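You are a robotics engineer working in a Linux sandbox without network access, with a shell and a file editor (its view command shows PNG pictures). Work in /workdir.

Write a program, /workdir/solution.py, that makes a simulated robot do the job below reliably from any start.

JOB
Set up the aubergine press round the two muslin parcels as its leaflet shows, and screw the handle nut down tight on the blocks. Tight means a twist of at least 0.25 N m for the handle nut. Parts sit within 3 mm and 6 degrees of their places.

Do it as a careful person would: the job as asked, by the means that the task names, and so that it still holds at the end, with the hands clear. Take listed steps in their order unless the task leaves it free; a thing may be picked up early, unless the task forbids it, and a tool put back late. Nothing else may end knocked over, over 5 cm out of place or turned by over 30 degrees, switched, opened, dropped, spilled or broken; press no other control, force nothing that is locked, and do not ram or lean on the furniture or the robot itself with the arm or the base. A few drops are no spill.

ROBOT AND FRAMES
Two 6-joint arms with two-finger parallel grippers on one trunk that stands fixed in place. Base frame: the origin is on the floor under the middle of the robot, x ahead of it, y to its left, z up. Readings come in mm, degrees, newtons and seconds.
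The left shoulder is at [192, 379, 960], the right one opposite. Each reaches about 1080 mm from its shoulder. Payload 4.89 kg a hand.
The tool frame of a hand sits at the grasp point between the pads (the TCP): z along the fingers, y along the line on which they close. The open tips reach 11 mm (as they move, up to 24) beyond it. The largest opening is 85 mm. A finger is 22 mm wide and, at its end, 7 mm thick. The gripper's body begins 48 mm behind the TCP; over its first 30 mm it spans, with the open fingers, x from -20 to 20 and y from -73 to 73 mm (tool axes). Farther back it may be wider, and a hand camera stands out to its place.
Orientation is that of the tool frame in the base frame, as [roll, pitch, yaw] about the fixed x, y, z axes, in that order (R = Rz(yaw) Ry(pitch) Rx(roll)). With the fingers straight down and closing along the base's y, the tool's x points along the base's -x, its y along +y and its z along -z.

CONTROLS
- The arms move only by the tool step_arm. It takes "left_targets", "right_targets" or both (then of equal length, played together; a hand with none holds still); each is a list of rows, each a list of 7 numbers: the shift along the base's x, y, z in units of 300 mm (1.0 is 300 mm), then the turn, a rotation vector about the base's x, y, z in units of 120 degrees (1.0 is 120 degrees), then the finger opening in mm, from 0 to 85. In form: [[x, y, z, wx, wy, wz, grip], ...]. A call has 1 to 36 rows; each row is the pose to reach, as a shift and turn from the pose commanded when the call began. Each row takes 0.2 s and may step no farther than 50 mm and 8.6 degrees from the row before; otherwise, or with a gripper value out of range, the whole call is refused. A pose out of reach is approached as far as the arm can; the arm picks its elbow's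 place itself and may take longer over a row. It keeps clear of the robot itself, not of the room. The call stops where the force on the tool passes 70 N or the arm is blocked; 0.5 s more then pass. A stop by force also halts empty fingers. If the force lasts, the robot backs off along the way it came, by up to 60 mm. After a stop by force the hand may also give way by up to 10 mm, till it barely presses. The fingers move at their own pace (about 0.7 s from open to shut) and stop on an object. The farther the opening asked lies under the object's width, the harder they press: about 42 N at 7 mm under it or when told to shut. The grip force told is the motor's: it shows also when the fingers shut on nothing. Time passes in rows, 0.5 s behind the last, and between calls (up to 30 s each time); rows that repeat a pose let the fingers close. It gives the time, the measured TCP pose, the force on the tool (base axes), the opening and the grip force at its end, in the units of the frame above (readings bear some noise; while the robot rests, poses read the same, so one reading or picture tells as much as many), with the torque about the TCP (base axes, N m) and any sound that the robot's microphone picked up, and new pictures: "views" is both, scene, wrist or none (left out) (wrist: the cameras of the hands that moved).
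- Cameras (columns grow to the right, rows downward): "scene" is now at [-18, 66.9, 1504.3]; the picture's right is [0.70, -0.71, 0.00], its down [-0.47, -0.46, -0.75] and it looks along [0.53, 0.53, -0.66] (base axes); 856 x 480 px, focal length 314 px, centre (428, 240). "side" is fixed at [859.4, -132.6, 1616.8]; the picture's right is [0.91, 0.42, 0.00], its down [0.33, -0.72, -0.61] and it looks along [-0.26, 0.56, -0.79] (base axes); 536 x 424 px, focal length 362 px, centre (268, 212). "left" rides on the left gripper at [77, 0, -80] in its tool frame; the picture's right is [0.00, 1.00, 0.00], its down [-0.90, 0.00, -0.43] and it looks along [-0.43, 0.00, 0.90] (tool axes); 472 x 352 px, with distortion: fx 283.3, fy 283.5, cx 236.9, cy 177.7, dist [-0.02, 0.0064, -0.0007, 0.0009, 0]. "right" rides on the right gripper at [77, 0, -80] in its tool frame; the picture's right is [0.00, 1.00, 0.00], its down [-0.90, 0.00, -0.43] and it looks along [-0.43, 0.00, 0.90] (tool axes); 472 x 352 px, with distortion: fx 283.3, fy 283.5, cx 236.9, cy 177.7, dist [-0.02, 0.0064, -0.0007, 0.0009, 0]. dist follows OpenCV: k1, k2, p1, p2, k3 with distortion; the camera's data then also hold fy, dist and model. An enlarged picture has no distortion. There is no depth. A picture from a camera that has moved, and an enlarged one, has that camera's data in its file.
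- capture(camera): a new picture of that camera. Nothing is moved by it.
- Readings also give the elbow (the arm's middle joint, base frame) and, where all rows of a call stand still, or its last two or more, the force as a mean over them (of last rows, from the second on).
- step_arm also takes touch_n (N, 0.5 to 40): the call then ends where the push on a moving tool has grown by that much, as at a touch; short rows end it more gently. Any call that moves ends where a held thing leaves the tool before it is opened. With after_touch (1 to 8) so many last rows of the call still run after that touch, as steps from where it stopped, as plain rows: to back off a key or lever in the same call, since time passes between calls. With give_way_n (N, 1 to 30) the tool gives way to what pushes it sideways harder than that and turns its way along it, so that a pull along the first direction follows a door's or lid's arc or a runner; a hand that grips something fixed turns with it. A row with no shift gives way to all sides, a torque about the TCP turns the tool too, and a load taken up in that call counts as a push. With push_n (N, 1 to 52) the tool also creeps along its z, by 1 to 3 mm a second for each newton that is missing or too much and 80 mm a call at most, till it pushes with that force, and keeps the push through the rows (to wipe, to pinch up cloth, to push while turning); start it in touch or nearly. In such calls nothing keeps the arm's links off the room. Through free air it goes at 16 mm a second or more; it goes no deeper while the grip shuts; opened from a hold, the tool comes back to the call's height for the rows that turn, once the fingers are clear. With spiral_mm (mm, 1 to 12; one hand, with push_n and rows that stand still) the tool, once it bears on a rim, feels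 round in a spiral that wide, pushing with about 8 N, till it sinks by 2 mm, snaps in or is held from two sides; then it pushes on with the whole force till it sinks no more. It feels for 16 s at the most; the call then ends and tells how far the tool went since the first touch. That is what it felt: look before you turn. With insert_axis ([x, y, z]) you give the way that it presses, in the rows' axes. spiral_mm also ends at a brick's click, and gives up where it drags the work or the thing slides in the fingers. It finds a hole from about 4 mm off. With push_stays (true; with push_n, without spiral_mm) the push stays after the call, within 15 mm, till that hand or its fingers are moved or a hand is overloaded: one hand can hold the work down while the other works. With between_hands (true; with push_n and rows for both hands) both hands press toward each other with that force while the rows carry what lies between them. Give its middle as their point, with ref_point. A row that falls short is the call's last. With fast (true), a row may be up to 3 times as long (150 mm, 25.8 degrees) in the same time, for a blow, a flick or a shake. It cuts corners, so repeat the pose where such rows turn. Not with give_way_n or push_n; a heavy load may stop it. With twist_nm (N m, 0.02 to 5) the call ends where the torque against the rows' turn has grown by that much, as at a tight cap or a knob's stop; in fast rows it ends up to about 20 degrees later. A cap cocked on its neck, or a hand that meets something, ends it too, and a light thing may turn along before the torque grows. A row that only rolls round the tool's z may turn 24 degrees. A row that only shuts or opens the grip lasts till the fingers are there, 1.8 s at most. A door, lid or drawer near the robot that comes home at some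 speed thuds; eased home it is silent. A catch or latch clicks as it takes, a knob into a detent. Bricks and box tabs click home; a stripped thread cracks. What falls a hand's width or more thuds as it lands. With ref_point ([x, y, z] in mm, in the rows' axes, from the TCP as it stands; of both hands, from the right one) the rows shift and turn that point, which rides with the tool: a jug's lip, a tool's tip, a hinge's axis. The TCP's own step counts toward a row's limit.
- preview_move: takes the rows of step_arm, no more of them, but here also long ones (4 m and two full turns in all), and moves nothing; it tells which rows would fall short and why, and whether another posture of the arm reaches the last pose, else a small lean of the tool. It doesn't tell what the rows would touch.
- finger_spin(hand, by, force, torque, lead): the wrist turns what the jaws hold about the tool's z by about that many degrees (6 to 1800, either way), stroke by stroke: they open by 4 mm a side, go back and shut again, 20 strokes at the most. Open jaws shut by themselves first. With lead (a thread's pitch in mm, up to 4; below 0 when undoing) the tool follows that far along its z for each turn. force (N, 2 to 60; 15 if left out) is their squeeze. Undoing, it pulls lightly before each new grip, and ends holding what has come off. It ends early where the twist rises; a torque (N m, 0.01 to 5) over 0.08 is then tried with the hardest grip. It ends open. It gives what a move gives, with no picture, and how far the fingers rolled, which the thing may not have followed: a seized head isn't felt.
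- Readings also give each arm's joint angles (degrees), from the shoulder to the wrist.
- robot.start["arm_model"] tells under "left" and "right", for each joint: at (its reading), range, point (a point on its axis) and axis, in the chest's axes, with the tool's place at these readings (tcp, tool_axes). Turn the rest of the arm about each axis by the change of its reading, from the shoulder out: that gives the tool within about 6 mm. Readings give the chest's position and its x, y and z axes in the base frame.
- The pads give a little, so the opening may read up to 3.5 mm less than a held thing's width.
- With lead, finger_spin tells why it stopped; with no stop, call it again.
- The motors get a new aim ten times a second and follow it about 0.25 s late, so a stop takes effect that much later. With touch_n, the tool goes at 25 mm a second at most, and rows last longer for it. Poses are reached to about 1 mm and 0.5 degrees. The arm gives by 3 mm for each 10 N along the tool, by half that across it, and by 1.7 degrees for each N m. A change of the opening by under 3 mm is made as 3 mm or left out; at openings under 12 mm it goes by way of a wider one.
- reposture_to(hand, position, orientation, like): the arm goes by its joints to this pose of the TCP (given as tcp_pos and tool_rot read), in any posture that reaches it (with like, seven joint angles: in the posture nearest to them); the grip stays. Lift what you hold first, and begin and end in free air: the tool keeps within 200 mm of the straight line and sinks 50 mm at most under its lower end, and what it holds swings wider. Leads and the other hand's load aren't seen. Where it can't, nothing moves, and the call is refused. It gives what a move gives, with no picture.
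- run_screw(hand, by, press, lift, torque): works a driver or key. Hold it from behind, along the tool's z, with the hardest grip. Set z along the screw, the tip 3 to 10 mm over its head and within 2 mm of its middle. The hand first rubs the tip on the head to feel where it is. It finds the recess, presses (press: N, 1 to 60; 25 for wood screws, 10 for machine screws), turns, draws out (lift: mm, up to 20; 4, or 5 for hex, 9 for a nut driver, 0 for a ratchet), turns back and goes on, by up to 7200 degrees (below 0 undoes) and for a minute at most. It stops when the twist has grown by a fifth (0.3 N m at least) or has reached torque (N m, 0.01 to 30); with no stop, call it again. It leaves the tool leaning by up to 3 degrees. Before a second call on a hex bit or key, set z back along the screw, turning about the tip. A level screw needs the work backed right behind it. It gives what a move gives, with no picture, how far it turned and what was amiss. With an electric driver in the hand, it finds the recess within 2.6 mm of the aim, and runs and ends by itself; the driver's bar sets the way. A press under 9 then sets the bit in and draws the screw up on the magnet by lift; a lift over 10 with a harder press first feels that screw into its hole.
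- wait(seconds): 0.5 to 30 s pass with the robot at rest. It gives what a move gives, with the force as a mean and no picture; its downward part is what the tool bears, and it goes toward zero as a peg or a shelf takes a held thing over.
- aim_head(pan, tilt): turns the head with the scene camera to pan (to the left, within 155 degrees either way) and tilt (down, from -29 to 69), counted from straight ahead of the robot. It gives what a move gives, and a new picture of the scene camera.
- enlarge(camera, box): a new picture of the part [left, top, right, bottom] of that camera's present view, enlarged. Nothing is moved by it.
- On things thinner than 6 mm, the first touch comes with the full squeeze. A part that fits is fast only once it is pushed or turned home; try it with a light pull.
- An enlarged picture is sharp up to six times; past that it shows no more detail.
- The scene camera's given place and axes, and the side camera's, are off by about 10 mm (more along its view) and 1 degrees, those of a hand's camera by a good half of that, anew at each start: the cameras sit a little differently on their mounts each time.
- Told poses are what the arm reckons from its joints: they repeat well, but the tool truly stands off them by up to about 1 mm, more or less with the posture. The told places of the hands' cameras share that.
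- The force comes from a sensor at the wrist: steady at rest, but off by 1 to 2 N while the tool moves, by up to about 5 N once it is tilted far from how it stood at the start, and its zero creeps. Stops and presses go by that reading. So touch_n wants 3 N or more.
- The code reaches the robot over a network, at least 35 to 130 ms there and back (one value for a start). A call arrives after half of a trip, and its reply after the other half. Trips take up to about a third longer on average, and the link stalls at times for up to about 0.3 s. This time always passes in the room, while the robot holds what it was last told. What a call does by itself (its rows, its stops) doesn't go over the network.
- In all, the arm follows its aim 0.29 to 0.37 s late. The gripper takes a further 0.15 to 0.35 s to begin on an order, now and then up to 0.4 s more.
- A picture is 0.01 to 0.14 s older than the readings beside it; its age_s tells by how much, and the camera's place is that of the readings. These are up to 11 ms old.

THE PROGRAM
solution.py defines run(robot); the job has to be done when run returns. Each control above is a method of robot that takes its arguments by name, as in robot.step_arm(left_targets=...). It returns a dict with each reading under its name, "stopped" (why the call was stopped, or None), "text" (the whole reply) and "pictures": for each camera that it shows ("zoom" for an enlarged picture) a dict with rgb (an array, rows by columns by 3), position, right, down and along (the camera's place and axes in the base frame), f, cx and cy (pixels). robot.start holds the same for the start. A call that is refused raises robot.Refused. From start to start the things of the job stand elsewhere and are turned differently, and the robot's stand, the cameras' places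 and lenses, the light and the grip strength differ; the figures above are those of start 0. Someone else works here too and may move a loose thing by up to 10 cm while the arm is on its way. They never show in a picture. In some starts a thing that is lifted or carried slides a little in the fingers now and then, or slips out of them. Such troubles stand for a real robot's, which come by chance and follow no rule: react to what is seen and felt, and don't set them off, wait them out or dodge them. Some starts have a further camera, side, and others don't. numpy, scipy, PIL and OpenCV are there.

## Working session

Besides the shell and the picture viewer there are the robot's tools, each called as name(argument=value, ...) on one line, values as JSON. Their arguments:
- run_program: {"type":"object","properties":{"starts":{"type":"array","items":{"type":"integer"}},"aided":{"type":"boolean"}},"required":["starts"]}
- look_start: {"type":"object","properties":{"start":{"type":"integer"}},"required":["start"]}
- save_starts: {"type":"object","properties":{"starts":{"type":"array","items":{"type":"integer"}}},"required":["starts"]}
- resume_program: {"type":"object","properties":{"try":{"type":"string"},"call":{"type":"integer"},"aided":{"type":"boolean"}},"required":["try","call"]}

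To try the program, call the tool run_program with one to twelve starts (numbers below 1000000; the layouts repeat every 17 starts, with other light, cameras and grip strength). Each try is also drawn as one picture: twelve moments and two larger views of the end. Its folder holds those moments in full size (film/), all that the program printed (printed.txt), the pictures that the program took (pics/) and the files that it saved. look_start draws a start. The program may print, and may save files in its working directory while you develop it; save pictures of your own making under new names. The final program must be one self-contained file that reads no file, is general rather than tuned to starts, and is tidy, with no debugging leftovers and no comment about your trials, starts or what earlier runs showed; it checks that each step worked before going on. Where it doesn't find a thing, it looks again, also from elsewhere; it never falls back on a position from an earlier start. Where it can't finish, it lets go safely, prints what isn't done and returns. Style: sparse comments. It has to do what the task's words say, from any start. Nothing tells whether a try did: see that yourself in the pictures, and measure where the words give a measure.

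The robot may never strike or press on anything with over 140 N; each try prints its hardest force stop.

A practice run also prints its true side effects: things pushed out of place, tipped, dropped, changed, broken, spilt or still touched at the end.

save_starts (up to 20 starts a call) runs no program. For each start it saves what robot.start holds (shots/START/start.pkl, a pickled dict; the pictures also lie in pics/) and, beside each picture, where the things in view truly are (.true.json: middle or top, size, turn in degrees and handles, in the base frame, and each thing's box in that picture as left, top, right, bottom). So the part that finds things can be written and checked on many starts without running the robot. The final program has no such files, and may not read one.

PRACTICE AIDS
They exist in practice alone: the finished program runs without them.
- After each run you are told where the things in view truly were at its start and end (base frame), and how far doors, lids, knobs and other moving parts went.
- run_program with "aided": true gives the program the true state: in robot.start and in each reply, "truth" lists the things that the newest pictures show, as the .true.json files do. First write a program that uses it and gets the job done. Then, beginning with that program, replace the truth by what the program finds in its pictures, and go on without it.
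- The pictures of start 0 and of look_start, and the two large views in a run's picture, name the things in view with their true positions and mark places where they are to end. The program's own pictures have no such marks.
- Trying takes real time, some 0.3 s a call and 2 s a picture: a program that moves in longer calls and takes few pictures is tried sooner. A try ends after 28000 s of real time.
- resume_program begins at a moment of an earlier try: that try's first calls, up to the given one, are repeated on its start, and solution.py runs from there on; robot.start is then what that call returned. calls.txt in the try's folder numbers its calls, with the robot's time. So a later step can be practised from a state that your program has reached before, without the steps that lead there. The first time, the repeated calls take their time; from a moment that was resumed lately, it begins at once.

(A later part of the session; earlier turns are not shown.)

```bash
cd /workdir; wc -l src/*.py; ls dev | head -100; cat dev/build.sh; cat dev/res.sh; cat dev/ck.py; cat dev/rec.py; cat dev/hook_drop.py
```

```text
   290 src/a_shapes.py
   192 src/b_vision.py
   254 src/c_search.py
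   213 src/d_arm.py
   273 src/e_grasps.py
   801 src/f_job.py
  2023 total
P16.pkl
P16b.pkl
P16c.pkl
build.sh
c16.pkl
cal.pkl
ch.py
ck.py
dv.py
e1.py
e18.py
e2.py
e3.py
ed.py
g1.py
g2.py
g3.py
g4.py
g5.py
g6.py
g7.py
hook_drop.py
hook_n.py
hook_p.py
ih.py
lay.py
lg.sh
mont.py
mv.py
old_b_tail.py
q.py
rec.py
res.sh
s0.txt
s1.txt
sg.py
sim.py
sl.py
sol.py
src_015
src_017
src_019
src_024
src_old
t1.py
t2.py
t3.py
t4.py
t5.py
t6.py
t7.py
t8.py
t9.py
t_all.py
t_rev.py
ta.py
tc.py
tf.py
tp.py
trim.py
ts.py
tt.py
v0.py
x0.py
x1.py
x2.py
x3.py
x4.py
x5.py
z1.py
z2.py
z3.py
z4.py
z5.py
z6.py
z7.py
z7b.py
#!/bin/bash
# build.sh [extra test file]
cd /workdir; cat src/[a-y]_*.py > dev/sol.py; cat dev/sol.py $1 > solution.py
#!/bin/bash
# res.sh RUN CALL [hook]: build a solution that resumes from a checkpoint
cd /workdir/dev; (cat rec.py $3; echo "RESUME='/workdir/runs/$1/ck$(printf %04d $2).pkl'") > t_all.py; ./build.sh dev/t_all.py; ls /workdir/runs/$1/ck$(printf %04d $2).pkl
# offline job from a checkpoint
from tt import *
import sol
sol.log=lambda *a,**k:None
class Fake:
    Refused=Exception
def job(r,n):
    f=sorted(f for f in glob.glob(f'/workdir/runs/{r}/ck*.pkl') if int(f[-8:-4])<=n)[-1]; D=pickle.load(open(f,'rb'))
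    R=Fake(); R.start=D['start']; J=Job(R); u=lambda t:Body(SH[t[0]],t[1])
    J.pan=u(D['pan']); J.fixtures=[u(b) for b in D['fixtures']]; J.loose=[u(b) for b in D['loose']]; J.built={k:u(b) for k,b in D['built'].items()}; J.__dict__.update(D['st']); J.homes=[u(b) for b in D.get('homes') or [t for t in D['loose'] if t[0]!='stave']]
    for a,t in zip(J.arms,D['arms']): a.mount,a.cast,a.calibrated,a.opening=t
    A={a.name:a for a in J.arms}; J.views=[View(p,A[c].mount,w,A[c].cast) for p,c,w in D['views']]
    return J


import pickle, time as _time
from PIL import Image
class Rec:
    """Dev wrapper: records pictures."""
    def __init__(s,r): s.r=r; s.Refused=r.Refused; s.start=r.start; s.pics=[]; s.tag=''; s.last=r.start; s.n=0; s.logs=[]; s.k=0; s.calls=[]; s.t0=_time.time()
    def __getattr__(s,k):
        f=getattr(s.r,k)
        def g(**kw):
            s.n+=1
            if _time.time()-s.t0>CAP: raise TimeoutError('dev cap')
            o=f(**kw)
            if 'left_tcp_pos' in o: s.last=o
            s.calls.append((s.n,k,kw,{a:b for a,b in o.items() if a not in('pictures','truth')}))
            if o.get('truth'): s.truth=o['truth']
            if o.get('stopped') and 'as much as was asked' not in o['stopped']: log('  STOP',o['stopped'][:150])
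            if k not in('capture','enlarge'):
                snd=[l for l in o['text'].split('\n') if 'sound' in l.lower() or 'heard' in l.lower()]
                if snd: log('  SOUND',*snd)
            else:
                c=kw['camera']; s.pics.append(dict(pic=list(o['pictures'].values())[0],cam=c,tag=s.tag,n=s.n,wide=k=='capture' and c in HANDS,truth=o.get('truth'),w=s.last.get(c+'_gripper_width')))
            return o
        return g
    def save(s,**extra):
        pickle.dump(dict(pics=s.pics,logs=s.logs,calls=s.calls,**extra),open('rec.pkl','wb'))
np.set_printoptions(precision=2,suppress=True,linewidth=200)
def pl(b): return '%s(%.1f,%.1f,%.1f|%.1f lean %.1f)'%(b.shape.name,*b.middle,heading(b.pose[:,0]),lean(b.pose))
SH={s.name:s for s in (PAN,ROOM,LEAFLET,STAVE,HOOP,PARCEL,BOARD,BLOCK,NUT)}
def pk(b): return b and (b.shape.name,b.pose.copy())
def unpk(t): return t and Body(SH[t[0]],t[1])
def draw(v,bodies,k=1,col=(0,255,0)):
    im=cv2.resize(v.rgb.astype(np.uint8),None,fx=k,fy=k,interpolation=cv2.INTER_CUBIC)
    for b in bodies:
        e=moved_edges(b.pose,b.shape.edges); e=e[facing(e,v.pose[:3,3])[0]]
        e=e[v.shows(e[:,:3],[o for o in bodies if o.shape is not LEAFLET])]
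        for u in (v.project(e[:,:3])[0]+.5)*k-.5: cv2.circle(im,(int(u[0]*16),int(u[1]*16)),9,col,-1,cv2.LINE_AA,4)
    return im
REC=None
def log(tag,*a,view=None,bodies=()):
    o=[pl(x) if isinstance(x,Body) else '%.2f'%x if isinstance(x,(float,np.floating)) else x[:24] if isinstance(x,str) and x.startswith('stopped in row') and tag!='  STOP' else x for x in a]
    with open('log.txt','a') as f: print('%4d %4.0fs'%(REC.n,REC.last['time']),tag,*o,file=f)
    if view is not None:
        REC.logs.append(dict(tag=tag,n=REC.n,pic=len(REC.pics)-1,bodies=[pk(b) for b in bodies]))
        Image.fromarray(draw(view,bodies)).save('v%04d_%s.jpg'%(REC.n,tag.split()[0]),quality=92)
def checkpoint(J):
    pickle.dump(dict(n=REC.n,start={x:REC.start[x] for x in REC.start if x!='truth'},pan=pk(J.pan),fixtures=[pk(b) for b in J.fixtures],loose=[pk(b) for b in J.loose],built={k:pk(b) for k,b in J.built.items()},
        arms=[(a.mount,a.cast,a.calibrated,a.opening) for a in J.arms],st={a:getattr(J,a) for a in('frame','surveyed','refuted','doubts')},homes=[pk(b) for b in J.homes],
        views=[(p['pic'],p['cam'],p['w']) for p in REC.pics if p.get('wide')][-9:]),open('ck%04d.pkl'%REC.n,'wb'))
    log('=== ck',len(J.built))
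def restore(robot,path):
    global REC
    D=pickle.load(open(path,'rb'))
    REC=Rec(robot); REC.start=D['start']; REC.n=D['n']; J=Job(REC); REC.last=D['start']
    J.pan=unpk(D['pan']); J.fixtures=[unpk(b) for b in D.get('fixtures') or [D['leaflet']]]; J.loose=[unpk(b) for b in D['loose']]; J.built={k:unpk(b) for k,b in D['built'].items()}
    J.__dict__.update(D['st']); J.homes=[unpk(b) for b in D.get('homes') or [t for t in D['loose'] if t[0]!='stave']]
    r=REC.wait(seconds=0.5)
    for a,t in zip(J.arms,D['arms']): a.mount,a.cast,a.calibrated,a.opening=t; a.read(r)
    A={a.name:a for a in J.arms}
    J.views=[View(p,A[c].mount,w,A[c].cast) for p,c,w in D['views']]
    REC.pics=[dict(pic=p,cam=c,w=w,wide=True,n=0,tag='',truth=None) for p,c,w in D['views']]
    return J
def judge(T):
    p=[t for t in T if 'pan' in t['name']]
    if not p: return 'no pan'
    P=at(*p[0]['centre'][:2],TABLE,p[0]['yaw'])@shift(0,8.5,0); o={}
    S=[t['centre'][:2] for t in T if 'stave' in t['name'] and norm(t['centre'][:2]-P[:2,3])<58]
    if len(S)==8: P[:2,3]=np.mean(S,0)
    N={'muslin parcel':(PARCEL,(0,25.7,26)),'basket stave':(STAVE,(0,0,50)),'steel hoop':(HOOP,(0,0,8.7)),'half board':(BOARD,(0,26.6,13)),'pressing block':(BLOCK,(0,0,12)),'handle nut':(NUT,(0,0,18.25))}
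    for t in T:
        if t['name'] in N:
            sh,c=N[t['name']]; G=[P@g for s in STEPS if s.shape is sh for g in s.places]
            if sh is PARCEL: G=[g@shift(0,-1.6,0) for g in G]
            if sh is NUT: G=[P@shift(z=NUT_SEAT)]
            d=min(norm(apply(g,c)-t['centre']) for g in G)
            a=0 if sh in ROUND else min(abs(wrap(heading(g[:,0])-t['yaw'],sh.period)) for g in G if norm(apply(g,c)-t['centre'])<d+.1)
            o.setdefault(sh.name[:6],[]).append('%.1f/%.0f'%(d,max(a,min(t['tilt'],180-t['tilt']))))
    return '; '.join('%s x%d %.1f/%d'%(k,len(v),max(float(x.split('/')[0]) for x in v),max(int(x.split('/')[1]) for x in v)) for k,v in o.items())
def drive(J):
    import traceback
    try:
        t=J.work()
        try:
            a=min(J.ready,key=lambda a:norm((a.pose-J.pan.pose)[:3,3])); a.rise(60); REC.truth=None; v=a.look(apply(J.pan.pose,prism(arc(100),0,150))); log('end',view=v,bodies=[J.pan,*J.built.values()])
            if REC.truth: print(judge(REC.truth)); log('JUDGE',judge(REC.truth))
        except Exception as e: print('judge',repr(e))
        J.finish()
        print('tight' if J.tight else 'NOT DONE %s'%t,len(J.built),'t=%.0f'%REC.last['time'],[l.split('TROUBLE')[1].strip()[:44] for l in open('log.txt') if 'TROUBLE' in l])
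    except Exception: print(traceback.format_exc()[-900:])
    finally: REC.save(arms={a.name:(a.mount,a.cast) for a in J.arms})
def run(robot):
    global REC
    if RESUME: return drive(restore(robot,RESUME))
    REC=Rec(robot); drive(Job(REC))
RESUME=None; CAP=3300

# practice only: lets parts fall to exercise the recovery
_travel=Arm.travel
RND=None; DROPPED=Counter()
def travel(self,target,obstacles,opening=None):
    global RND
    RND=RND or np.random.default_rng(int(abs(REC.start['left_tcp_pos'][0])*10+REC.start['pictures']['scene']['f']*100)+SEED)
    sh=self.load and self.load.shape
    if sh and DROPPED[sh]<QUOTA.get(sh,0) and RND.random()<CHANCE.get(sh,.6):
        DROPPED[sh]+=1
        poses=[self.pose]
        for t in self.route(target,obstacles): poses+=self.between(poses[-1],t)
        poses+=poses[-1:]*5; i=int(RND.uniform(0,1)*(len(poses)-5)); o=self.opening
        self.play(poses[:max(i-1,1)]); self.play(poses[max(i-1,1):i+5],min(85,self.width+8)); self.grip(o)
        log('DROP',sh.name,i,len(poses)-5,self.held)
        raise Trouble('forced drop')
    _travel(self,target,obstacles,opening)
Arm.travel=travel
SEED=1
QUOTA={PARCEL:1,STAVE:2,HOOP:1,BOARD:1,BLOCK:1,NUT:1}
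CHANCE={STAVE:.25,PARCEL:.3}
```

```bash
cd /workdir; cat src/a_shapes.py
```

```text
"""Sets up the aubergine press in the leaflet's order and tightens its handle nut.

Lengths are in mm, angles in degrees, poses are 4x4 matrices in the base frame.
"""
from collections import Counter, namedtuple
from functools import cached_property, lru_cache
from itertools import islice, product

import cv2
import numpy as np
from numpy.linalg import inv, norm
from scipy.ndimage import gaussian_filter, maximum_filter
from scipy.optimize import least_squares, linear_sum_assignment
from scipy.spatial import ConvexHull
from scipy.spatial.transform import Rotation

TABLE, TRAY = 740.0, 745.0
HANDS = ("left", "right")
UP = np.array([0.0, 0.0, 1.0])


class Trouble(Exception):
    """A step went wrong; it may be tried again after a fresh look at the spot."""

    def __init__(self, message, spot=None):
        super().__init__(message)
        self.spot = spot


class Lost(Trouble):
    def __init__(self, body):
        super().__init__(f"the {body.shape.name} isn't where it was", body.middle)


# ---------------------------------------------------------------- poses

def shift(x=0.0, y=0.0, z=0.0):
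    pose = np.eye(4)
    pose[:3, 3] = x, y, z
    return pose


def turn(x=0.0, y=0.0, z=0.0):
    pose = np.eye(4)
    pose[:3, :3] = Rotation.from_rotvec([x, y, z], degrees=True).as_matrix()
    return pose


def at(x, y, z, yaw=0.0):
    return shift(x, y, z) @ turn(z=yaw)


def twist(six):
    return shift(*six[:3]) @ turn(*six[3:])


def untwist(pose):
    return np.r_[pose[:3, 3], Rotation.from_matrix(pose[:3, :3]).as_rotvec(degrees=True)]


def apply(pose, points):
    return np.asarray(points, float) @ pose[:3, :3].T + pose[:3, 3]


def raised(pose, height):
    return shift(z=height) @ pose


def wrap(angle, period=360.0):
    return (angle + period / 2) % period - period / 2


def heading(vector):
    return np.degrees(np.arctan2(vector[1], vector[0]))


def lean(pose):
    return np.degrees(np.arccos(min(1.0, abs(pose[2, 2]))))


DOWN = turn(y=180)


# ---------------------------------------------------------------- shapes

def line(a, b, faces=(UP, UP), smooth=False, step=3.0):
    """Edge samples; a row holds point, tangent, both face normals and a flag for rounded edges."""
    a, b = np.array(a, float), np.array(b, float)
    count = int(np.clip(round(norm(b - a) / step), 1, 24))
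    points = a + np.outer((np.arange(count) + 0.5) / count, b - a)
    return np.c_[points, np.tile(np.r_[(b - a) / norm(b - a), faces[0], faces[1], smooth], (count, 1))]


def arc(radius, count=24, start=0.0, end=360.0):
    angles = np.radians(np.linspace(start, end, count, endpoint=end - start < 360))
    return radius * np.c_[np.cos(angles), np.sin(angles)]


def rectangle(x0, x1, y0, y1):
    return np.array([(x0, y0), (x1, y0), (x1, y1), (x0, y1)], float)


def outline(corners, z):
    return np.vstack([line((*a, z), (*b, z)) for a, b in zip(corners, np.roll(corners, -1, 0))])


def circle(radius, z, face=1, wall=0):
    """The round edge between a level face that looks up or down and a wall that looks out or in."""
    count = int(np.clip(2 * radius, 16, 96))
    edges = outline(arc(radius / np.cos(np.pi / count), count), z)
    edges[:, 6:9], edges[:, 9:12] = face * UP, wall * edges[:, :3] * (1, 1, 0) / radius
    return edges


def prism(corners, z0, z1):
    return np.array([(x, y, z) for x, y in corners for z in (z0, z1)])


def box(x0, x1, y0, y1, z0, z1):
    return prism(rectangle(x0, x1, y0, y1), z0, z1)


def segment(radius, flat, trim=0.0):
    """A disc's part beyond y = flat, with its two tips cut off by trim."""
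    start = np.degrees(np.arcsin(flat / radius)) + trim
    corners = arc(radius, 17, start, 180 - start)
    return np.vstack([corners, [(x, flat) for x in corners[[-1, 0], 0]]]) if trim else corners


def moved_edges(pose, edges):
    vectors = edges[:, 3:12].reshape(-1, 3, 3) @ pose[:3, :3].T
    return np.c_[apply(pose, edges[:, :3]), vectors.reshape(-1, 9), edges[:, 12]]


def convex(points):
    """Face planes and edge samples of the points' convex hull."""
    hull = ConvexHull(points)
    edges = []
    for i, neighbours in enumerate(hull.neighbors):
        for k, j in enumerate(neighbours):
            faces = hull.equations[[i, j], :3]
            if j > i and faces[0] @ faces[1] < 0.9999:
                a, b = points[np.delete(hull.simplices[i], k)]
                edges.append(line(a, b, faces, faces[0] @ faces[1] > 0.68))
    return np.unique(hull.equations.round(4) + 0.0, axis=0), np.vstack(edges)


class Shape:
    """A union of convex pieces, with the edges that a camera can find on it.

    It looks the same after a turn by period; tint is its colour's difference from the table's.
    """

    def __init__(self, name, pieces, edges=None, marks=(), period=360, tint=None):
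        planes, own = zip(*map(convex, pieces))
        self.name, self.period, self.tint = name, period, tint
        self.planes = np.vstack(planes)
        self.first = np.cumsum([0] + [len(p) for p in planes[:-1]])
        self.corners = np.vstack(pieces)
        self.points = np.vstack([self.corners] + [e[:, :3] for e in own] + [p.mean(0) for p in pieces])
        self.edges = np.vstack([*(own if edges is None else edges), *marks])
        self.middle = (self.corners.min(0) + self.corners.max(0)) / 2
        self.radius = norm(self.corners - self.middle, axis=1).max()

    @cached_property
    def core(self):
        """Points spread through the shape's inside."""
        points = np.random.default_rng(0).uniform(self.corners.min(0), self.corners.max(0), (3000, 3))
        return points[self.distance(points) < -1][:40]

    def distance(self, points):
        heights = points @ self.planes[:, :3].T + self.planes[:, 3]
        return np.maximum.reduceat(heights, self.first, axis=1).min(1)

    def hides(self, points, eye):
        near = points @ self.planes[:, :3].T + self.planes[:, 3] + 0.25
        rate = self.planes[:, :3] @ eye + self.planes[:, 3] + 0.25 - near + 1e-9
        cross = -near / rate
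        enter = np.maximum.reduceat(np.where(rate < 0, cross, 0), self.first, axis=1)
        leave = np.minimum.reduceat(np.where(rate > 0, cross, 1), self.first, axis=1)
        return (np.maximum(enter, 0) < np.minimum(leave, 1)).any(1)


class Body:
    def __init__(self, shape, pose):
        self.shape, self.pose = shape, pose

    @property
    def middle(self):
        return apply(self.pose, self.shape.middle)

    @property
    def heights(self):
        z = apply(self.pose, self.shape.corners)[:, 2]
        return z.min(), z.max()

    def distance(self, points):
        return self.shape.distance(apply(inv(self.pose), points))

    def overlap(self, others):
        """The share of the body that lies inside the others."""
        core = apply(self.pose, self.shape.core)
        return np.any([other.distance(core) < 0 for other in others], axis=0).mean()

    def gap(self, other, limit=30.0):
        """A lower bound of the distance between two bodies, at most limit."""
        gap = limit
        if norm(self.middle - other.middle) < self.shape.radius + other.shape.radius + limit:
            for a, b in ((self, other), (other, self)):
                points = apply(inv(a.pose) @ b.pose, b.shape.points)
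                low, high = a.shape.corners.min(0) - limit, a.shape.corners.max(0) + limit
                points = points[((points > low) & (points < high)).all(1)]
                if len(points):
                    gap = min(gap, a.shape.distance(points).min())
        return gap


# Heights over the pan's foot, and the radii of the slots and of the blocks' seats.
SLOT_FLOOR, PLATFORM, SPINDLE_TOP = 11.5, 25.5, 146.0
SLOT_RADIUS, SEAT_OFFSET = 54.25, 17.6


def pan_shape():
    spindle = prism(arc(5.9), PLATFORM, SPINDLE_TOP - 1)
    slot = np.vstack([outline(rectangle(47.6, 60.9, -16.7, 16.7), PLATFORM),
                      line((64.3, -16.7, PLATFORM), (64.3, 16.7, PLATFORM)),
                      line((64.3, 16.7, PLATFORM), (57.3, 33.7, PLATFORM))])
    rod = convex(spindle)[1]
    edges = [moved_edges(turn(z=a), slot) for a in range(0, 360, 45)]
    edges += [circle(86.3, 26.8), rod[(rod[:, 12] > 0) & (rod[:, 2] > 40)]]
    edges += [line((-45, y, PLATFORM + 7), (45, y, PLATFORM + 7)) for y in (-2.9, 2.9)]
    return Shape("pan", [prism(arc(86.5), 0, PLATFORM), box(-45, 45, -3, 3, PLATFORM, PLATFORM + 7),
                         spindle, box(-11, 11, -103, -86, 16, PLATFORM)], edges, period=45, tint=(78, -14))


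def hoop_shape():
    pieces = [prism(np.vstack([arc(inner, 2, a, a + 22.5), arc(67, 2, a, a + 22.5)]), low, 19)
              for a in np.arange(0, 360, 22.5) for inner, low in ((52, 14), (64, 0))]
    edges = [circle(66.1, 19, 1, 1), circle(51.4, 19, 1, -1), circle(66.8, 0, -1, 1)]
    return Shape("hoop", pieces, edges, period=5, tint=(10, -9))


def nut_shape():
    ball = np.vstack([prism(arc(7.5 * np.cos(a), 12), -7.5 * np.sin(a), 7.5 * np.sin(a)) for a in (0.3, 0.8, 1.3)])
    bar = apply(shift(z=26) @ turn(y=90), prism(arc(5, 16), -43, 43))
    flange = np.vstack([prism(arc(28, 32), 0, 3), prism(arc(14, 32), 0, 8)])
    hub = prism(arc(14, 32), 0, 36.5)
    return Shape("handle nut", [hub, flange, bar, ball + (48, 0, 26), ball + (-48, 0, 26)],
                 marks=[circle(6.1, 36.5)], period=180, tint=(78, -14))


def parcel_shape():
    layers = ((4.4, 0), (1.3, 1.3), (0, 4.4), (0, 49.4), (0.75, 51.1), (2.5, 51.9))
    points = [(x, y, z) for inset, z in layers for x, y in segment(43.2 - inset, 7.6 + inset, 9.7)]
    return Shape("parcel", [np.array(points)], tint=(18, -21))


PAN, HOOP, NUT, PARCEL = pan_shape(), hoop_shape(), nut_shape(), parcel_shape()
STAVE = Shape("stave", [box(-16, 16, -6, 6, 0, 100)], period=180, tint=(31, -42))
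BLOCK = Shape("block", [box(-10, 10, -36, 36, 0, 24)], period=180, tint=(50, -39))
BOARD = Shape("half board", [prism(segment(45.6, 7.6), 0, 9.5), box(-32, 32, 18.6, 30.6, 9.5, 22)]
              + [box(a, b, 18.6, 30.6, 22, 26) for a, b in ((-32, -29), (-6.2, 6.2), (29, 32))], tint=(29, -44))
LEAFLET = Shape("leaflet", [np.array([(x, y, z) for x in (-225, 225) for y, z in ((-12, 0), (142, 268), (200, 0))], float)])
# What bounds the table, in a frame over its middle line, FRONT behind its front edge.
HALF_WIDTH, FRONT = 665, 190
ROOM = Shape("room", [box(HALF_WIDTH, 900, -1500, 800, -700, 1500), box(-900, -HALF_WIDTH, -1500, 800, -700, 400),
                      box(-900, 900, 480, 800, -700, 1500), box(-700, 700, 300, 500, 0, 160)])


def tip_reach(opening):
    """How far the fingertips stand beyond the TCP."""
    return 11 + 0.925 * (np.sqrt(57.15 ** 2 - (opening / 2 - 4.9) ** 2) - 43.05)


@lru_cache(maxsize=None)
def gripper(opening):
    half, tip = opening / 2, tip_reach(opening)
    knee = 68 + 0.06 * opening
    links = [(11, rectangle(half, half + 6.7, tip - 37.5, tip)),
             (8, rectangle(half + 6.5, half + 12.5, tip - 40, tip - 6)),
             (13.5, np.array([(1.5, -38), (13, -38), (30, -46), (33, -52), (24, -58), (1.5, -48)]) + (half, tip)),
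             (15, [(half + 33, tip - 50), (half + 20, tip - 56), (38, -95), (knee, -68 - opening / 4), (knee, -100)]),
             (19.5, [(half + 2, tip - 41), (half + 14, tip - 41), (half + 14, tip - 49), (7, -77), (19, -77)])]
    pieces = [np.array([(x, side * y, z) for x in (-width, width) for y, z in corners], float)
              for side in (-1, 1) for width, corners in links]
    pieces += [box(-20, 20, -40, 40, -98, -48), prism(arc(44, 8), -200, -95),
               box(-60, -36, -20, 20, -122, -78), box(60, 104, -18, 18, -113, -70)]
    shape = Shape("gripper", pieces)
    shape.fingers = Shape("fingers", pieces[:11])
    return shape
```

```bash
cd /workdir; cat src/b_vision.py src/c_search.py
```

```text
# ---------------------------------------------------------------- pictures

CAMERA = shift(77, 0, -80) @ turn(y=-25.5) @ turn(z=90)
HAND_PICTURE, HAND_FOCAL = np.array([472, 352]), 283.0


def camera_pose(picture):
    axes = np.array([picture["right"], picture["down"], picture["along"]]).T
    pose = shift(*picture["position"])
    pose[:3, :3] = Rotation.from_matrix(axes).as_matrix()
    return pose


def sample(image, pixels):
    flat = pixels.reshape(-1, pixels.shape[-2], 2).astype(np.float32)
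    values = cv2.remap(image, flat, None, cv2.INTER_LINEAR, borderMode=cv2.BORDER_REPLICATE)
    return values.reshape(pixels.shape[:-1] + image.shape[2:])


class View:
    """A picture with its camera; mount is how far that sits off its told place, cast the table's colour in it."""

    def __init__(self, picture, mount=np.eye(4), opening=None, cast=(-12, 10)):
        rgb, self.cast = picture["rgb"], cast
        self.f, self.centre = picture["f"], np.array([picture["cx"], picture["cy"]]) - 0.5
        if "dist" in picture:
            ideal = np.array([[self.f, 0, self.centre[0]], [0, self.f, self.centre[1]], [0, 0, 1]])
            lens = ideal.copy()
            lens[1, 1] = picture["fy"]
            rgb = cv2.undistort(rgb, lens, np.array(picture["dist"], float), None, ideal)
        self.rgb = cv2.GaussianBlur(rgb.astype(np.float32), (0, 0), 0.7)
        self.tone = 100 * np.sqrt(self.rgb / 255)
        self.size = np.array(rgb.shape[1::-1])
        self.told = camera_pose(picture)
        self.pose = self.told @ mount
        self.tool = self.told @ inv(CAMERA)
        self.screens = [] if opening is None else [Body(gripper(round(opening)).fingers, self.tool)]

    def project(self, points):
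        local = apply(inv(self.pose), points)
        depth = np.maximum(local[..., 2], 1.0)
        return local[..., :2] / depth[..., None] * self.f + self.centre, depth

    def frames(self, points):
        pixels, _ = self.project(points)
        return ((pixels > 4) & (pixels < self.size - 5)).all(-1)

    @cached_property
    def lines(self):
        """The direction of the picture's edges, as complex numbers of twice their angle."""
        square = ((cv2.Sobel(self.tone, -1, 0, 1) - 1j * cv2.Sobel(self.tone, -1, 1, 0)) ** 2).sum(-1) / 64
        return square / (abs(square) + 6)

    def chroma(self, points):
        rgb = sample(self.rgb, self.project(points)[0]) + 1
        return 100 * np.log(rgb[..., ::2] / rgb[..., 1:2])

    def matches(self, points, tint):
        """From 0 to 1: how well the colours at the points agree with a tint."""
        spread = 8 + 0.004 * (tint[0] - 25) ** 2, 8
        return np.exp(-(((self.chroma(points) - self.cast - tint) / spread) ** 2).sum(-1) / 4) * self.frames(points)

    def shows(self, points, bodies=()):
        seen = self.frames(points)
        eye = self.pose[:3, 3]
        for body in [*bodies, *self.screens]:
            rays = points - eye
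            off = norm(np.cross(rays, body.middle - eye), axis=1) / norm(rays, axis=1)
            close = seen & (off < body.shape.radius)
            if close.any():
                local = inv(body.pose)
                seen[close] = ~body.shape.hides(apply(local, points[close]), apply(local, eye))
        return seen


def facing(edges, eye):
    """Which edge samples make a line for this eye, and the directions across them."""
    sight = eye - edges[:, :3]
    a, b = (edges[:, 6:9] * sight).sum(1) > 0, (edges[:, 9:12] * sight).sum(1) > 0
    across = np.cross(sight, edges[:, 3:6])
    return np.where(edges[:, 12] > 0, a != b, a | b) & (norm(across, axis=1) > 0.2 * norm(sight, axis=1)), across


def find_edges(view, body, others, window):
    """Looks across each visible edge of the body for the picture's edge.

    Gives the offsets in mm, their derivatives by the body's twist, and the contrasts.
    """
    edges = moved_edges(body.pose, body.shape.edges)
    keep, across = facing(edges, view.pose[:3, 3])
    keep[keep] = view.shows(edges[keep, :3], [body, *others])
    if not keep.any():
        return np.zeros(0), np.zeros((0, 6)), np.zeros(0)
    points, across = edges[keep, :3], across[keep] / norm(across[keep], axis=1)[:, None]
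    pixels, depth = view.project(points)
    along = view.project(points + edges[keep, 3:6])[0] - pixels
    along /= norm(along, axis=1)[:, None]
    normal = along[:, ::-1] * (-1, 1)
    scale = ((view.project(points + across)[0] - pixels) * normal).sum(1)
    reach = max(1.5, window * view.f / np.median(depth))
    steps = np.arange(-np.ceil(reach) - 1, np.ceil(reach) + 1.1, 0.5)
    comb = pixels[:, None] + steps[None, :, None] * normal[:, None]
    profile = sum(sample(view.tone, comb + k * along[:, None]) for k in (-2, 0, 2)) / 3
    slope = norm(profile[:, 2:] - profile[:, :-2], axis=2)
    left, middle, right = slope[:, :-2], slope[:, 1:-1], slope[:, 2:]
    merit = ((middle > left) & (middle >= right)) * np.sqrt(middle) * np.exp(-(steps[2:-2] / reach) ** 2)
    best = np.arange(len(points)), merit.argmax(1)
    fine = (left - right)[best] / np.minimum((left - 2 * middle + right)[best], -1e-6)
    offsets = (steps[2:-2][best[1]] + 0.25 * np.clip(fine, -1, 1)) / scale
    local = across @ body.pose[:3, :3]
    jacobian = np.c_[local, np.radians(np.cross(body.shape.edges[keep, :3], local))]
    return offsets, jacobian, middle[best] * (merit[best] > 0)


def normal_equations(view, body, others, window):
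    offsets, jacobian, contrast = find_edges(view, body, others, window)
    weights = np.clip(contrast / 4, 0, 1) ** 2 / (1 + (2.5 * offsets / window) ** 2) ** 2
    return jacobian.T * weights @ jacobian, jacobian.T * weights @ offsets


def on_level(body, spread=3.0, yaw=5.0, height=0.02, tilt=0.002):
    """How far a body may be off when it rests on a level surface, as a matrix of twists."""
    return np.kron(np.eye(2), body.pose[:3, :3].T) @ np.diag([spread, spread, height, tilt, tilt, yaw])


def anyhow(body, spread=3.0, angle=5.0):
    """How far a body may be off when it lies at any slant, as a matrix of twists about its middle."""
    freedom = np.diag([spread] * 3 + [angle] * 3)
    freedom[:3, 3:] = np.radians(angle) * np.cross(body.shape.middle, np.eye(3)).T
    return freedom


def in_fingers(body, tool, slide=3.0, swing=3.0):
    """How far a body may be off between a tool's pads, as a matrix of twists."""
    local = inv(body.pose) @ tool
    x, y, z = local[:3, :3].T
    pivot = local[:3, 3] + 15 * z
    slides = [np.r_[axis * size, 0, 0, 0] for axis, size in ((x, slide), (y, 1.0), (z, slide))]
    turns = [np.r_[np.radians(np.cross(pivot, axis)), axis] * size for axis, size in ((x, 0.2), (y, swing), (z, 0.5))]
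    return np.array(slides + turns).T


def fit(body, views, freedom, others=(), windows=(3, 2, 1.5, 1, 1)):
    """Moves the body, within its freedom, until its edges lie on those in the views."""
    start, x = body.pose, np.zeros(freedom.shape[1])
    for window in np.repeat(windows, 2):
        matrix, vector = map(sum, zip(*(normal_equations(v, body, others, window) for v in views)))
        x += np.linalg.solve(freedom.T @ matrix @ freedom + np.eye(len(x)), freedom.T @ vector - x)
        body.pose = start @ twist(freedom @ x)


def support(body, views, others=()):
    """The share of the body's visible edges that the views bear out."""
    hits = total = 0
    for view in views:
        offsets, _, contrast = find_edges(view, body, others, 2.5)
        slack = max(0.7, 0.7 * norm(body.middle - view.pose[:3, 3]) / view.f)
        hits += (np.clip(contrast / 3, 0, 1) * (abs(offsets) < slack)).sum()
        total += len(offsets)
    return hits / max(total, 30)


def best_fit(tries, views, freedom, others=(), windows=(3, 2, 1.5, 1)):
    """Fits each of the bodies, and gives the best support with its body; a tie goes to the first."""
    for body in tries:
        fit(body, views, freedom(body), others, windows)
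    merits = [support(body, views, others) for body in tries]
    best = np.argmax([merits[0] + 0.04, *merits[1:]])
    return merits[best], tries[best]


def slipped(body, tool, view, slides, others=()):
    """The pose of a held body that has plainly slid down or swung between the pads, or None."""
    pads, closing = shift(*apply(tool, (0, 0, 15))), tool[:3, 1]

    def moved(slide, swing):
        return shift(z=-slide) @ pads @ turn(*closing * swing) @ inv(pads) @ body.pose

    def merit(slide, swing):
        tried = Body(body.shape, moved(slide, swing))
        offsets, jacobian, contrast = find_edges(view, tried, others, 2.0)
        weights = (1 - (jacobian[:, :3] @ (closing @ tried.pose[:3, :3])) ** 2) ** 2
        hits = np.clip(contrast / 3, 0, 1) * np.exp(-(offsets / 0.9) ** 2)
        return weights @ hits / (weights.sum() + 1) - 0.008 * abs(swing)

    merits = {move: merit(*move) for move in product(slides, np.arange(-9, 10, 1.5))}
    best = max(merits, key=merits.get)
    still = max(merit(slide, swing) for slide in (-1, 0, 1) for swing in (-0.7, 0, 0.7))
    slipped.info = best, merits[best], still
    return moved(*best) if merits[best] > max(0.45, still + 0.12) else None


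# ---------------------------------------------------------------- finding things

def ground(centre, half, step, z):
    axis = np.arange(-half, half + step / 2, step)
    x, y = np.meshgrid(axis + centre[0], axis + centre[1])
    return np.dstack([x, y, np.full_like(x, z)])


def overlay(image, points, weights, step):
    """For each cell of a grid, the weighted sum of the image at the points round it."""
    cells = np.round(points[:, :2] / step).astype(int)
    half = abs(cells).max()
    kernel = np.zeros((2 * half + 1, 2 * half + 1), np.float32)
    np.add.at(kernel, (cells[:, 1] + half, cells[:, 0] + half), weights)
    return cv2.filter2D(image.astype(np.float32), -1, kernel, borderType=cv2.BORDER_CONSTANT)


def edge_field(views, grid, step):
    """The direction of the pictures' edges on a level grid, as complex numbers of twice their angle."""
    total, count = 0, 0
    for view in views:
        tone = sample(view.tone, view.project(grid)[0])
        square = ((cv2.Sobel(tone, -1, 0, 1) - 1j * cv2.Sobel(tone, -1, 1, 0)) ** 2).sum(-1) / (8 * step) ** 2
        framed = view.frames(grid)
        total, count = total + framed * square / (abs(square) + 2), count + framed
    return gaussian_filter(total / np.maximum(count, 1), 0.7)


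def from_above(shape, rest):
    """The edges and the top face that a shape shows from straight above."""
    eye = 3000 * UP
    edges = moved_edges(rest, shape.edges)
    edges = edges[facing(edges, eye)[0] & ~shape.hides(apply(inv(rest), edges[:, :3]), apply(inv(rest), eye))]
    heights = np.arange(0.5, min(Body(shape, rest).heights[1], 110), 2.0)
    cells = np.stack([ground((0, 0), 90, 3, z).reshape(-1, 3) for z in heights], 1)
    inside = Body(shape, rest).distance(cells.reshape(-1, 3)).reshape(cells.shape[:2]) < -0.2
    tops = np.c_[cells[:, 0, :2], (inside * heights).max(1)]
    return edges, tops[inside.any(1)]


def search(shape, views, centre, half, floor=TRAY, rest=np.eye(4), count=4, step=1.5):
    """The likeliest poses of a shape that rests on a level floor, by its outline and colour."""
    edges, face = from_above(shape, rest)
    levels = np.round(edges[:, 2] / 6)
    fields = {k: edge_field(views, ground(centre, half, step, floor + edges[levels == k, 2].mean()), step)
              for k in np.unique(levels) if (levels == k).mean() > 0.08}
    grid = ground(centre, half, step, floor + np.median(face[:, 2]))
    colour = sum(v.matches(grid, shape.tint) for v in views) / np.maximum(sum(v.frames(grid) for v in views), 1)
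    yaws = np.arange(0, shape.period, min(9.0, 240 / shape.radius))
    scores = []
    for yaw in yaws:
        turned = moved_edges(turn(z=yaw), edges)
        along = (turned[:, 3] + 1j * turned[:, 4]) ** 2 / len(edges)
        lines = sum(overlay(part(field), turned[levels == k], part(along[levels == k]), step)
                    for k, field in fields.items() for part in (np.real, np.imag))
        scores.append(lines * overlay(colour, apply(turn(z=yaw), face), 1 / len(face), step))
    best, which = np.max(scores, 0), np.argmax(scores, 0)
    peaks = np.argwhere((best == maximum_filter(best, 9)) & (best > 0.06))
    peaks = sorted(map(tuple, peaks), key=lambda cell: -best[cell])[:count]
    return [Body(shape, at(*grid[cell][:2], floor, yaws[which[cell]]) @ rest) for cell in peaks]


def tumble(shape, views, centre, half, others):
    """The likeliest poses of a shape that lies anyhow, by a random search that narrows down."""
    random = np.random.default_rng()
    grid = np.stack([ground(centre, half + shape.radius / 2, 5, z) for z in np.arange(TABLE, TABLE + 175, 5)], 2)
    cells = grid.reshape(-1, 3)
    free = np.pad(np.ones(np.subtract(grid.shape[:3], (2, 2, 1)), bool), ((1, 1), (1, 1), (0, 1))).ravel()
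    free &= np.min([body.distance(cells) for body in others], axis=0) > -3
    shown = [view.shows(cells, others) for view in views]
    tinted = sum(seen * view.matches(grid.reshape(len(grid), -1, 3), shape.tint).ravel() for view, seen in zip(views, shown))
    free &= sum(view.frames(cells) for view in views) > 1
    tinted = free * (tinted / np.maximum(sum(shown), 2)) ** 2 + 1e-9
    edges = shape.edges[::len(shape.edges) // 250 + 1]

    def cell(points):
        index = np.round((points - cells[0]) / 5).astype(int)
        return np.ravel_multi_index(np.moveaxis(index[..., [1, 0, 2]], -1, 0), grid.shape[:3], mode="clip")

    def placed(poses, points):
        return points @ poses[:, :3, :3].transpose(0, 2, 1) + poses[:, None, :3, 3]

    def colour(poses):
        inside = placed(poses, shape.core)
        return np.sqrt(tinted[cell(inside)]).mean(1) * free[cell(inside)].mean(1) ** 3 * (inside[..., 2].min(1) > TABLE - 2)

    def outlines(poses, fields):
        points, ends, hits, total = placed(poses, edges[:, :3]), placed(poses, edges[:, :3] + edges[:, 3:6]), 0, 0
        for view, seen, field in zip(views, shown, fields):
            sight = placed(inv(poses), view.pose[None, :3, 3]) - edges[:, :3]
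            a, b = (sight * edges[:, 6:9]).sum(-1) > 0, (sight * edges[:, 9:12]).sum(-1) > 0
            visible = np.where(edges[:, 12] > 0, a != b, a | b) & seen[cell(points)]
            pixels = view.project(points)[0]
            along = np.exp(-2j * np.angle((view.project(ends)[0] - pixels) @ (1, 1j)))
            hits, total = hits + (visible * (sample(field, pixels) @ (1, 1j) * along).real).sum(1), total + visible.sum(1)
        return hits / (total + 0.3 * total.mean() + 1)

    def about_middle(places, turns):
        poses = np.tile(np.eye(4), (len(places), 1, 1))
        poses[:, :3, :3], poses[:, :3, 3] = turns.as_matrix(), places + shape.middle - turns.apply(shape.middle)
        return poses

    def best(poses, merits, count):
        """The best poses, but not too many from any one place."""
        order, taken = np.argsort(-merits), Counter()
        places = map(tuple, placed(poses[order], shape.middle[None])[:, 0, :2] // 40)
        return poses[list(islice((k for k, place in zip(order, places) if taken.update([place]) or taken[place] <= count / 8), count))]

    places = cells[random.choice(len(cells), 150000, p=tinted / tinted.sum())]
    turns = Rotation.from_quat(random.normal(size=(len(places), 4)))
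    poses = about_middle(places - shape.middle - turns.apply(random.choice(shape.core, len(places)) - shape.middle), turns)
    poses = best(poses, np.concatenate([colour(part) for part in np.split(poses, 10)]), 12000)
    for count, brood, step in ((600, 1, 4), (400, 15, 4), (250, 20, 3), (150, 30, 2.5), (80, 40, 2), (40, 60, 1.4), (24, 80, 1)):
        fields = [gaussian_filter(view.lines, step * view.f / norm(view.pose[:3, 3] - np.r_[centre[:2], TABLE]) * 0.7) for view in views]
        fields = [np.dstack([field.real, field.imag]).astype(np.float32) for field in fields]
        steps = random.normal(size=(len(poses), brood, 6)) * step * (np.arange(brood) > 0)[:, None]
        steps = steps.reshape(-1, 6)
        tries = np.repeat(poses, brood, 0) @ about_middle(0.7 * steps[:, :3], Rotation.from_rotvec(0.025 * steps[:, 3:]))
        merits = np.concatenate([colour(part) * outlines(part, fields) for part in np.array_split(tries, 6)]).reshape(-1, brood)
        poses = best(tries[np.arange(len(poses)) * brood + merits.argmax(1)], merits.max(1), count)
    return [Body(shape, pose) for pose in poses]


def likeness(body, views, others=()):
    """From 0 to 1: how well a body's edges and colour agree with the views."""
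    place = shift(*body.middle[:2], body.heights[0])
    face = apply(place, from_above(body.shape, inv(place) @ body.pose)[1])
    shown = [face[view.shows(face, others)] for view in views]
    colour = sum(view.matches(points, body.shape.tint).sum() for view, points in zip(views, shown) if len(points))
    return colour / max(sum(map(len, shown)), 1) * support(body, views, others)


def bare_table(points, views, bodies=()):
    """For each point, how many views show bare table there and how many something else."""
    shown = np.array([v.shows(points, bodies) for v in views])
    plain = np.array([norm(v.chroma(points) - v.cast, axis=1) < 20 for v in views])
    return (shown & plain).sum(0), (shown & ~plain).sum(0)


def settle(body, views, others=()):
    """Puts a body down on the table or on a tray, whichever lies round it."""
    low = body.heights[0]
    grid = ground(body.middle, body.shape.radius + 8, 3, low + 1).reshape(-1, 3)
    table, tray = bare_table(grid[abs(body.distance(grid) - 5) < 2.5], views, [body, *others])
    body.pose = raised(body.pose, (TABLE if table.sum() > 0.8 * tray.sum() else TRAY) - low)


def colours(view, points):
    """Hue, saturation and value at the points' places in the view; all zero outside it."""
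    pixels, _ = view.project(points)
    hsv = cv2.cvtColor(sample(view.rgb, pixels).reshape(-1, 1, 3) / 255, cv2.COLOR_RGB2HSV)
    inside = ((pixels >= 0) & (pixels <= view.size - 1)).all(-1)
    hue, saturation, value = np.moveaxis(hsv.reshape(points.shape) * inside[..., None], -1, 0)
    return wrap(hue), saturation, value


def is_red(view, points):
    hue, saturation, _ = colours(view, points)
    return (abs(hue + 5) < 15) & (saturation > 0.22)


def spot_pan(view, centre, half):
    """The middle of the best red disc of the pan's size, or None."""
    step = max(1.5, half / 250)
    grid = ground(centre, half, step, TABLE + PLATFORM)
    radius = norm(ground((0, 0), 110, step, 0), axis=2)
    disc, ring = radius < 86, (radius > 88) & (radius < 110)
    kernel = (disc / disc.sum() - ring / ring.sum()).astype(np.float32)
    score = cv2.filter2D(is_red(view, grid).astype(np.float32), -1, kernel, borderType=cv2.BORDER_CONSTANT)
    return grid.reshape(-1, 3)[score.argmax(), :2] if score.max() > 0.5 else None


def spot_outline(view, image, rim, pan, ahead):
    """The pose, about so far ahead of the pan, at which the image is brighter inside a rim than outside it."""
    best, found = 0.45, None
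    for yaw in heading(pan) - 90 + np.arange(-42, 43, 2):
        places = apply(at(*pan, TABLE, yaw), ground((0, ahead), 180, 5, 0).reshape(-1, 3))
        inner, outer = (sample(image, view.project(places[:, None] + apply(turn(z=yaw), rim(margin)))[0])
                        for margin in (-8, 8))
        score = np.tanh(4 * np.log(inner / outer)).mean(1)
        if score.max() > best:
            best, found = score.max(), at(*places[score.argmax()], yaw)
    return found


def spot_leaflet(view, pan):
    """The leaflet is a pale sheet that leans back behind the pan."""
    def rim(margin):
        points = [(x, -margin) for x in np.linspace(-195, 195, 14)]
        points += [(side * (210 + margin), s) for side in (-1, 1) for s in np.linspace(20, 280, 7)]
        return [(x, 0.5 * s, 0.866 * s) for x, s in points]
    return spot_outline(view, view.rgb[..., 0] + 5, rim, pan, 260)


def spot_table(view, pan):
    """The table is bluer than what lies before it and beside it."""
    def rim(margin):
        points = [(x, -FRONT - 5 - 3 * margin, 0) for x in np.linspace(-600, 600, 20)]
        return points + [(side * (HALF_WIDTH + 2 * margin), y, 0) for side in (-1, 1) for y in range(-150, 300, 50)]
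    return spot_outline(view, (view.rgb[..., 2] + 5) / (view.rgb[..., 0] + 5), rim, pan, 0)


def sight_pan(view, near):
    """The pan as a camera that may sit askew has it, but for eighths of a turn; None if it isn't there."""
    centre = spot_pan(view, near, 190)
    if centre is None:
        return None
    tries = [pan for z in (-12, -6, 0, 6, 12) for pan in search(PAN, [view], centre, 120, TABLE + z, count=1)]
    for pan in tries:
        fit(pan, [view], np.diag([5, 5, 8, 1, 1, 2]), windows=(2, 1.5, 1, 0.8))
    pan = max(tries, key=lambda p: support(p, [view]), default=None)
    return pan if pan and support(pan, [view]) > 0.72 else None


def turn_to_spout(sightings):
    """Turns the sighted pans by eighths to the yaw that has red at the spout's place and a rib across."""
    first = heading(sightings[0][1].pose[:, 0])
    merit = np.zeros(8)
    for view, pan in sightings:
        pan.pose = pan.pose @ turn(z=45 * round(wrap(first - heading(pan.pose[:, 0])) / 45))
        for k in range(8):
            turned = Body(PAN, pan.pose @ turn(z=45 * k))
            merit[k] += is_red(view, apply(turned.pose, box(-6, 6, -99, -92, 22, 23))).mean() + 8 * support(turned, [view])
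    for _, pan in sightings:
        pan.pose = pan.pose @ turn(z=45 * merit.argmax())


def solve_mount(sightings):
    """The hand camera's mount and the pan's pose from several sightings; None if they disagree."""
    turn_to_spout(sightings)
    terms = []
    for view, pan in sightings:
        fit(pan, [view], np.diag([2, 2, 2, 0.5, 0.5, 1]), windows=(1, 0.8))
        spread = inv(normal_equations(view, pan, (), 0.8)[0]) + np.diag([0.25, 0.25, 0.25, 0.08, 0.08, 0.08]) ** 2
        terms.append((view.told, inv(view.pose) @ pan.pose, np.linalg.cholesky(inv(spread)).T))

    def errors(x):
        pose = inv(at(x[6], x[7], TABLE, x[8]))
        return np.concatenate([w @ untwist(pose @ told @ twist(x[:6]) @ seen) for told, seen, w in terms]
                              + [x[:6] / [6, 6, 6, 0.6, 0.6, 0.6]])

    x = np.r_[np.zeros(6), pan.pose[:2, 3], heading(pan.pose[:, 0])]
    x = least_squares(errors, least_squares(errors, x).x, loss="cauchy", f_scale=2).x
    if abs(errors(x)).max() > 8:
        return None
    return twist(x[:6]), at(x[6], x[7], TABLE, x[8])


def table_colour(sightings):
    ring = np.vstack([prism(arc(radius), 0, 0) for radius in (100, 110, 120)])
    return np.median(np.vstack([v.chroma(apply(p.pose, ring))[v.shows(apply(p.pose, ring), [p])]
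                                for v, p in sightings]), axis=0)
```

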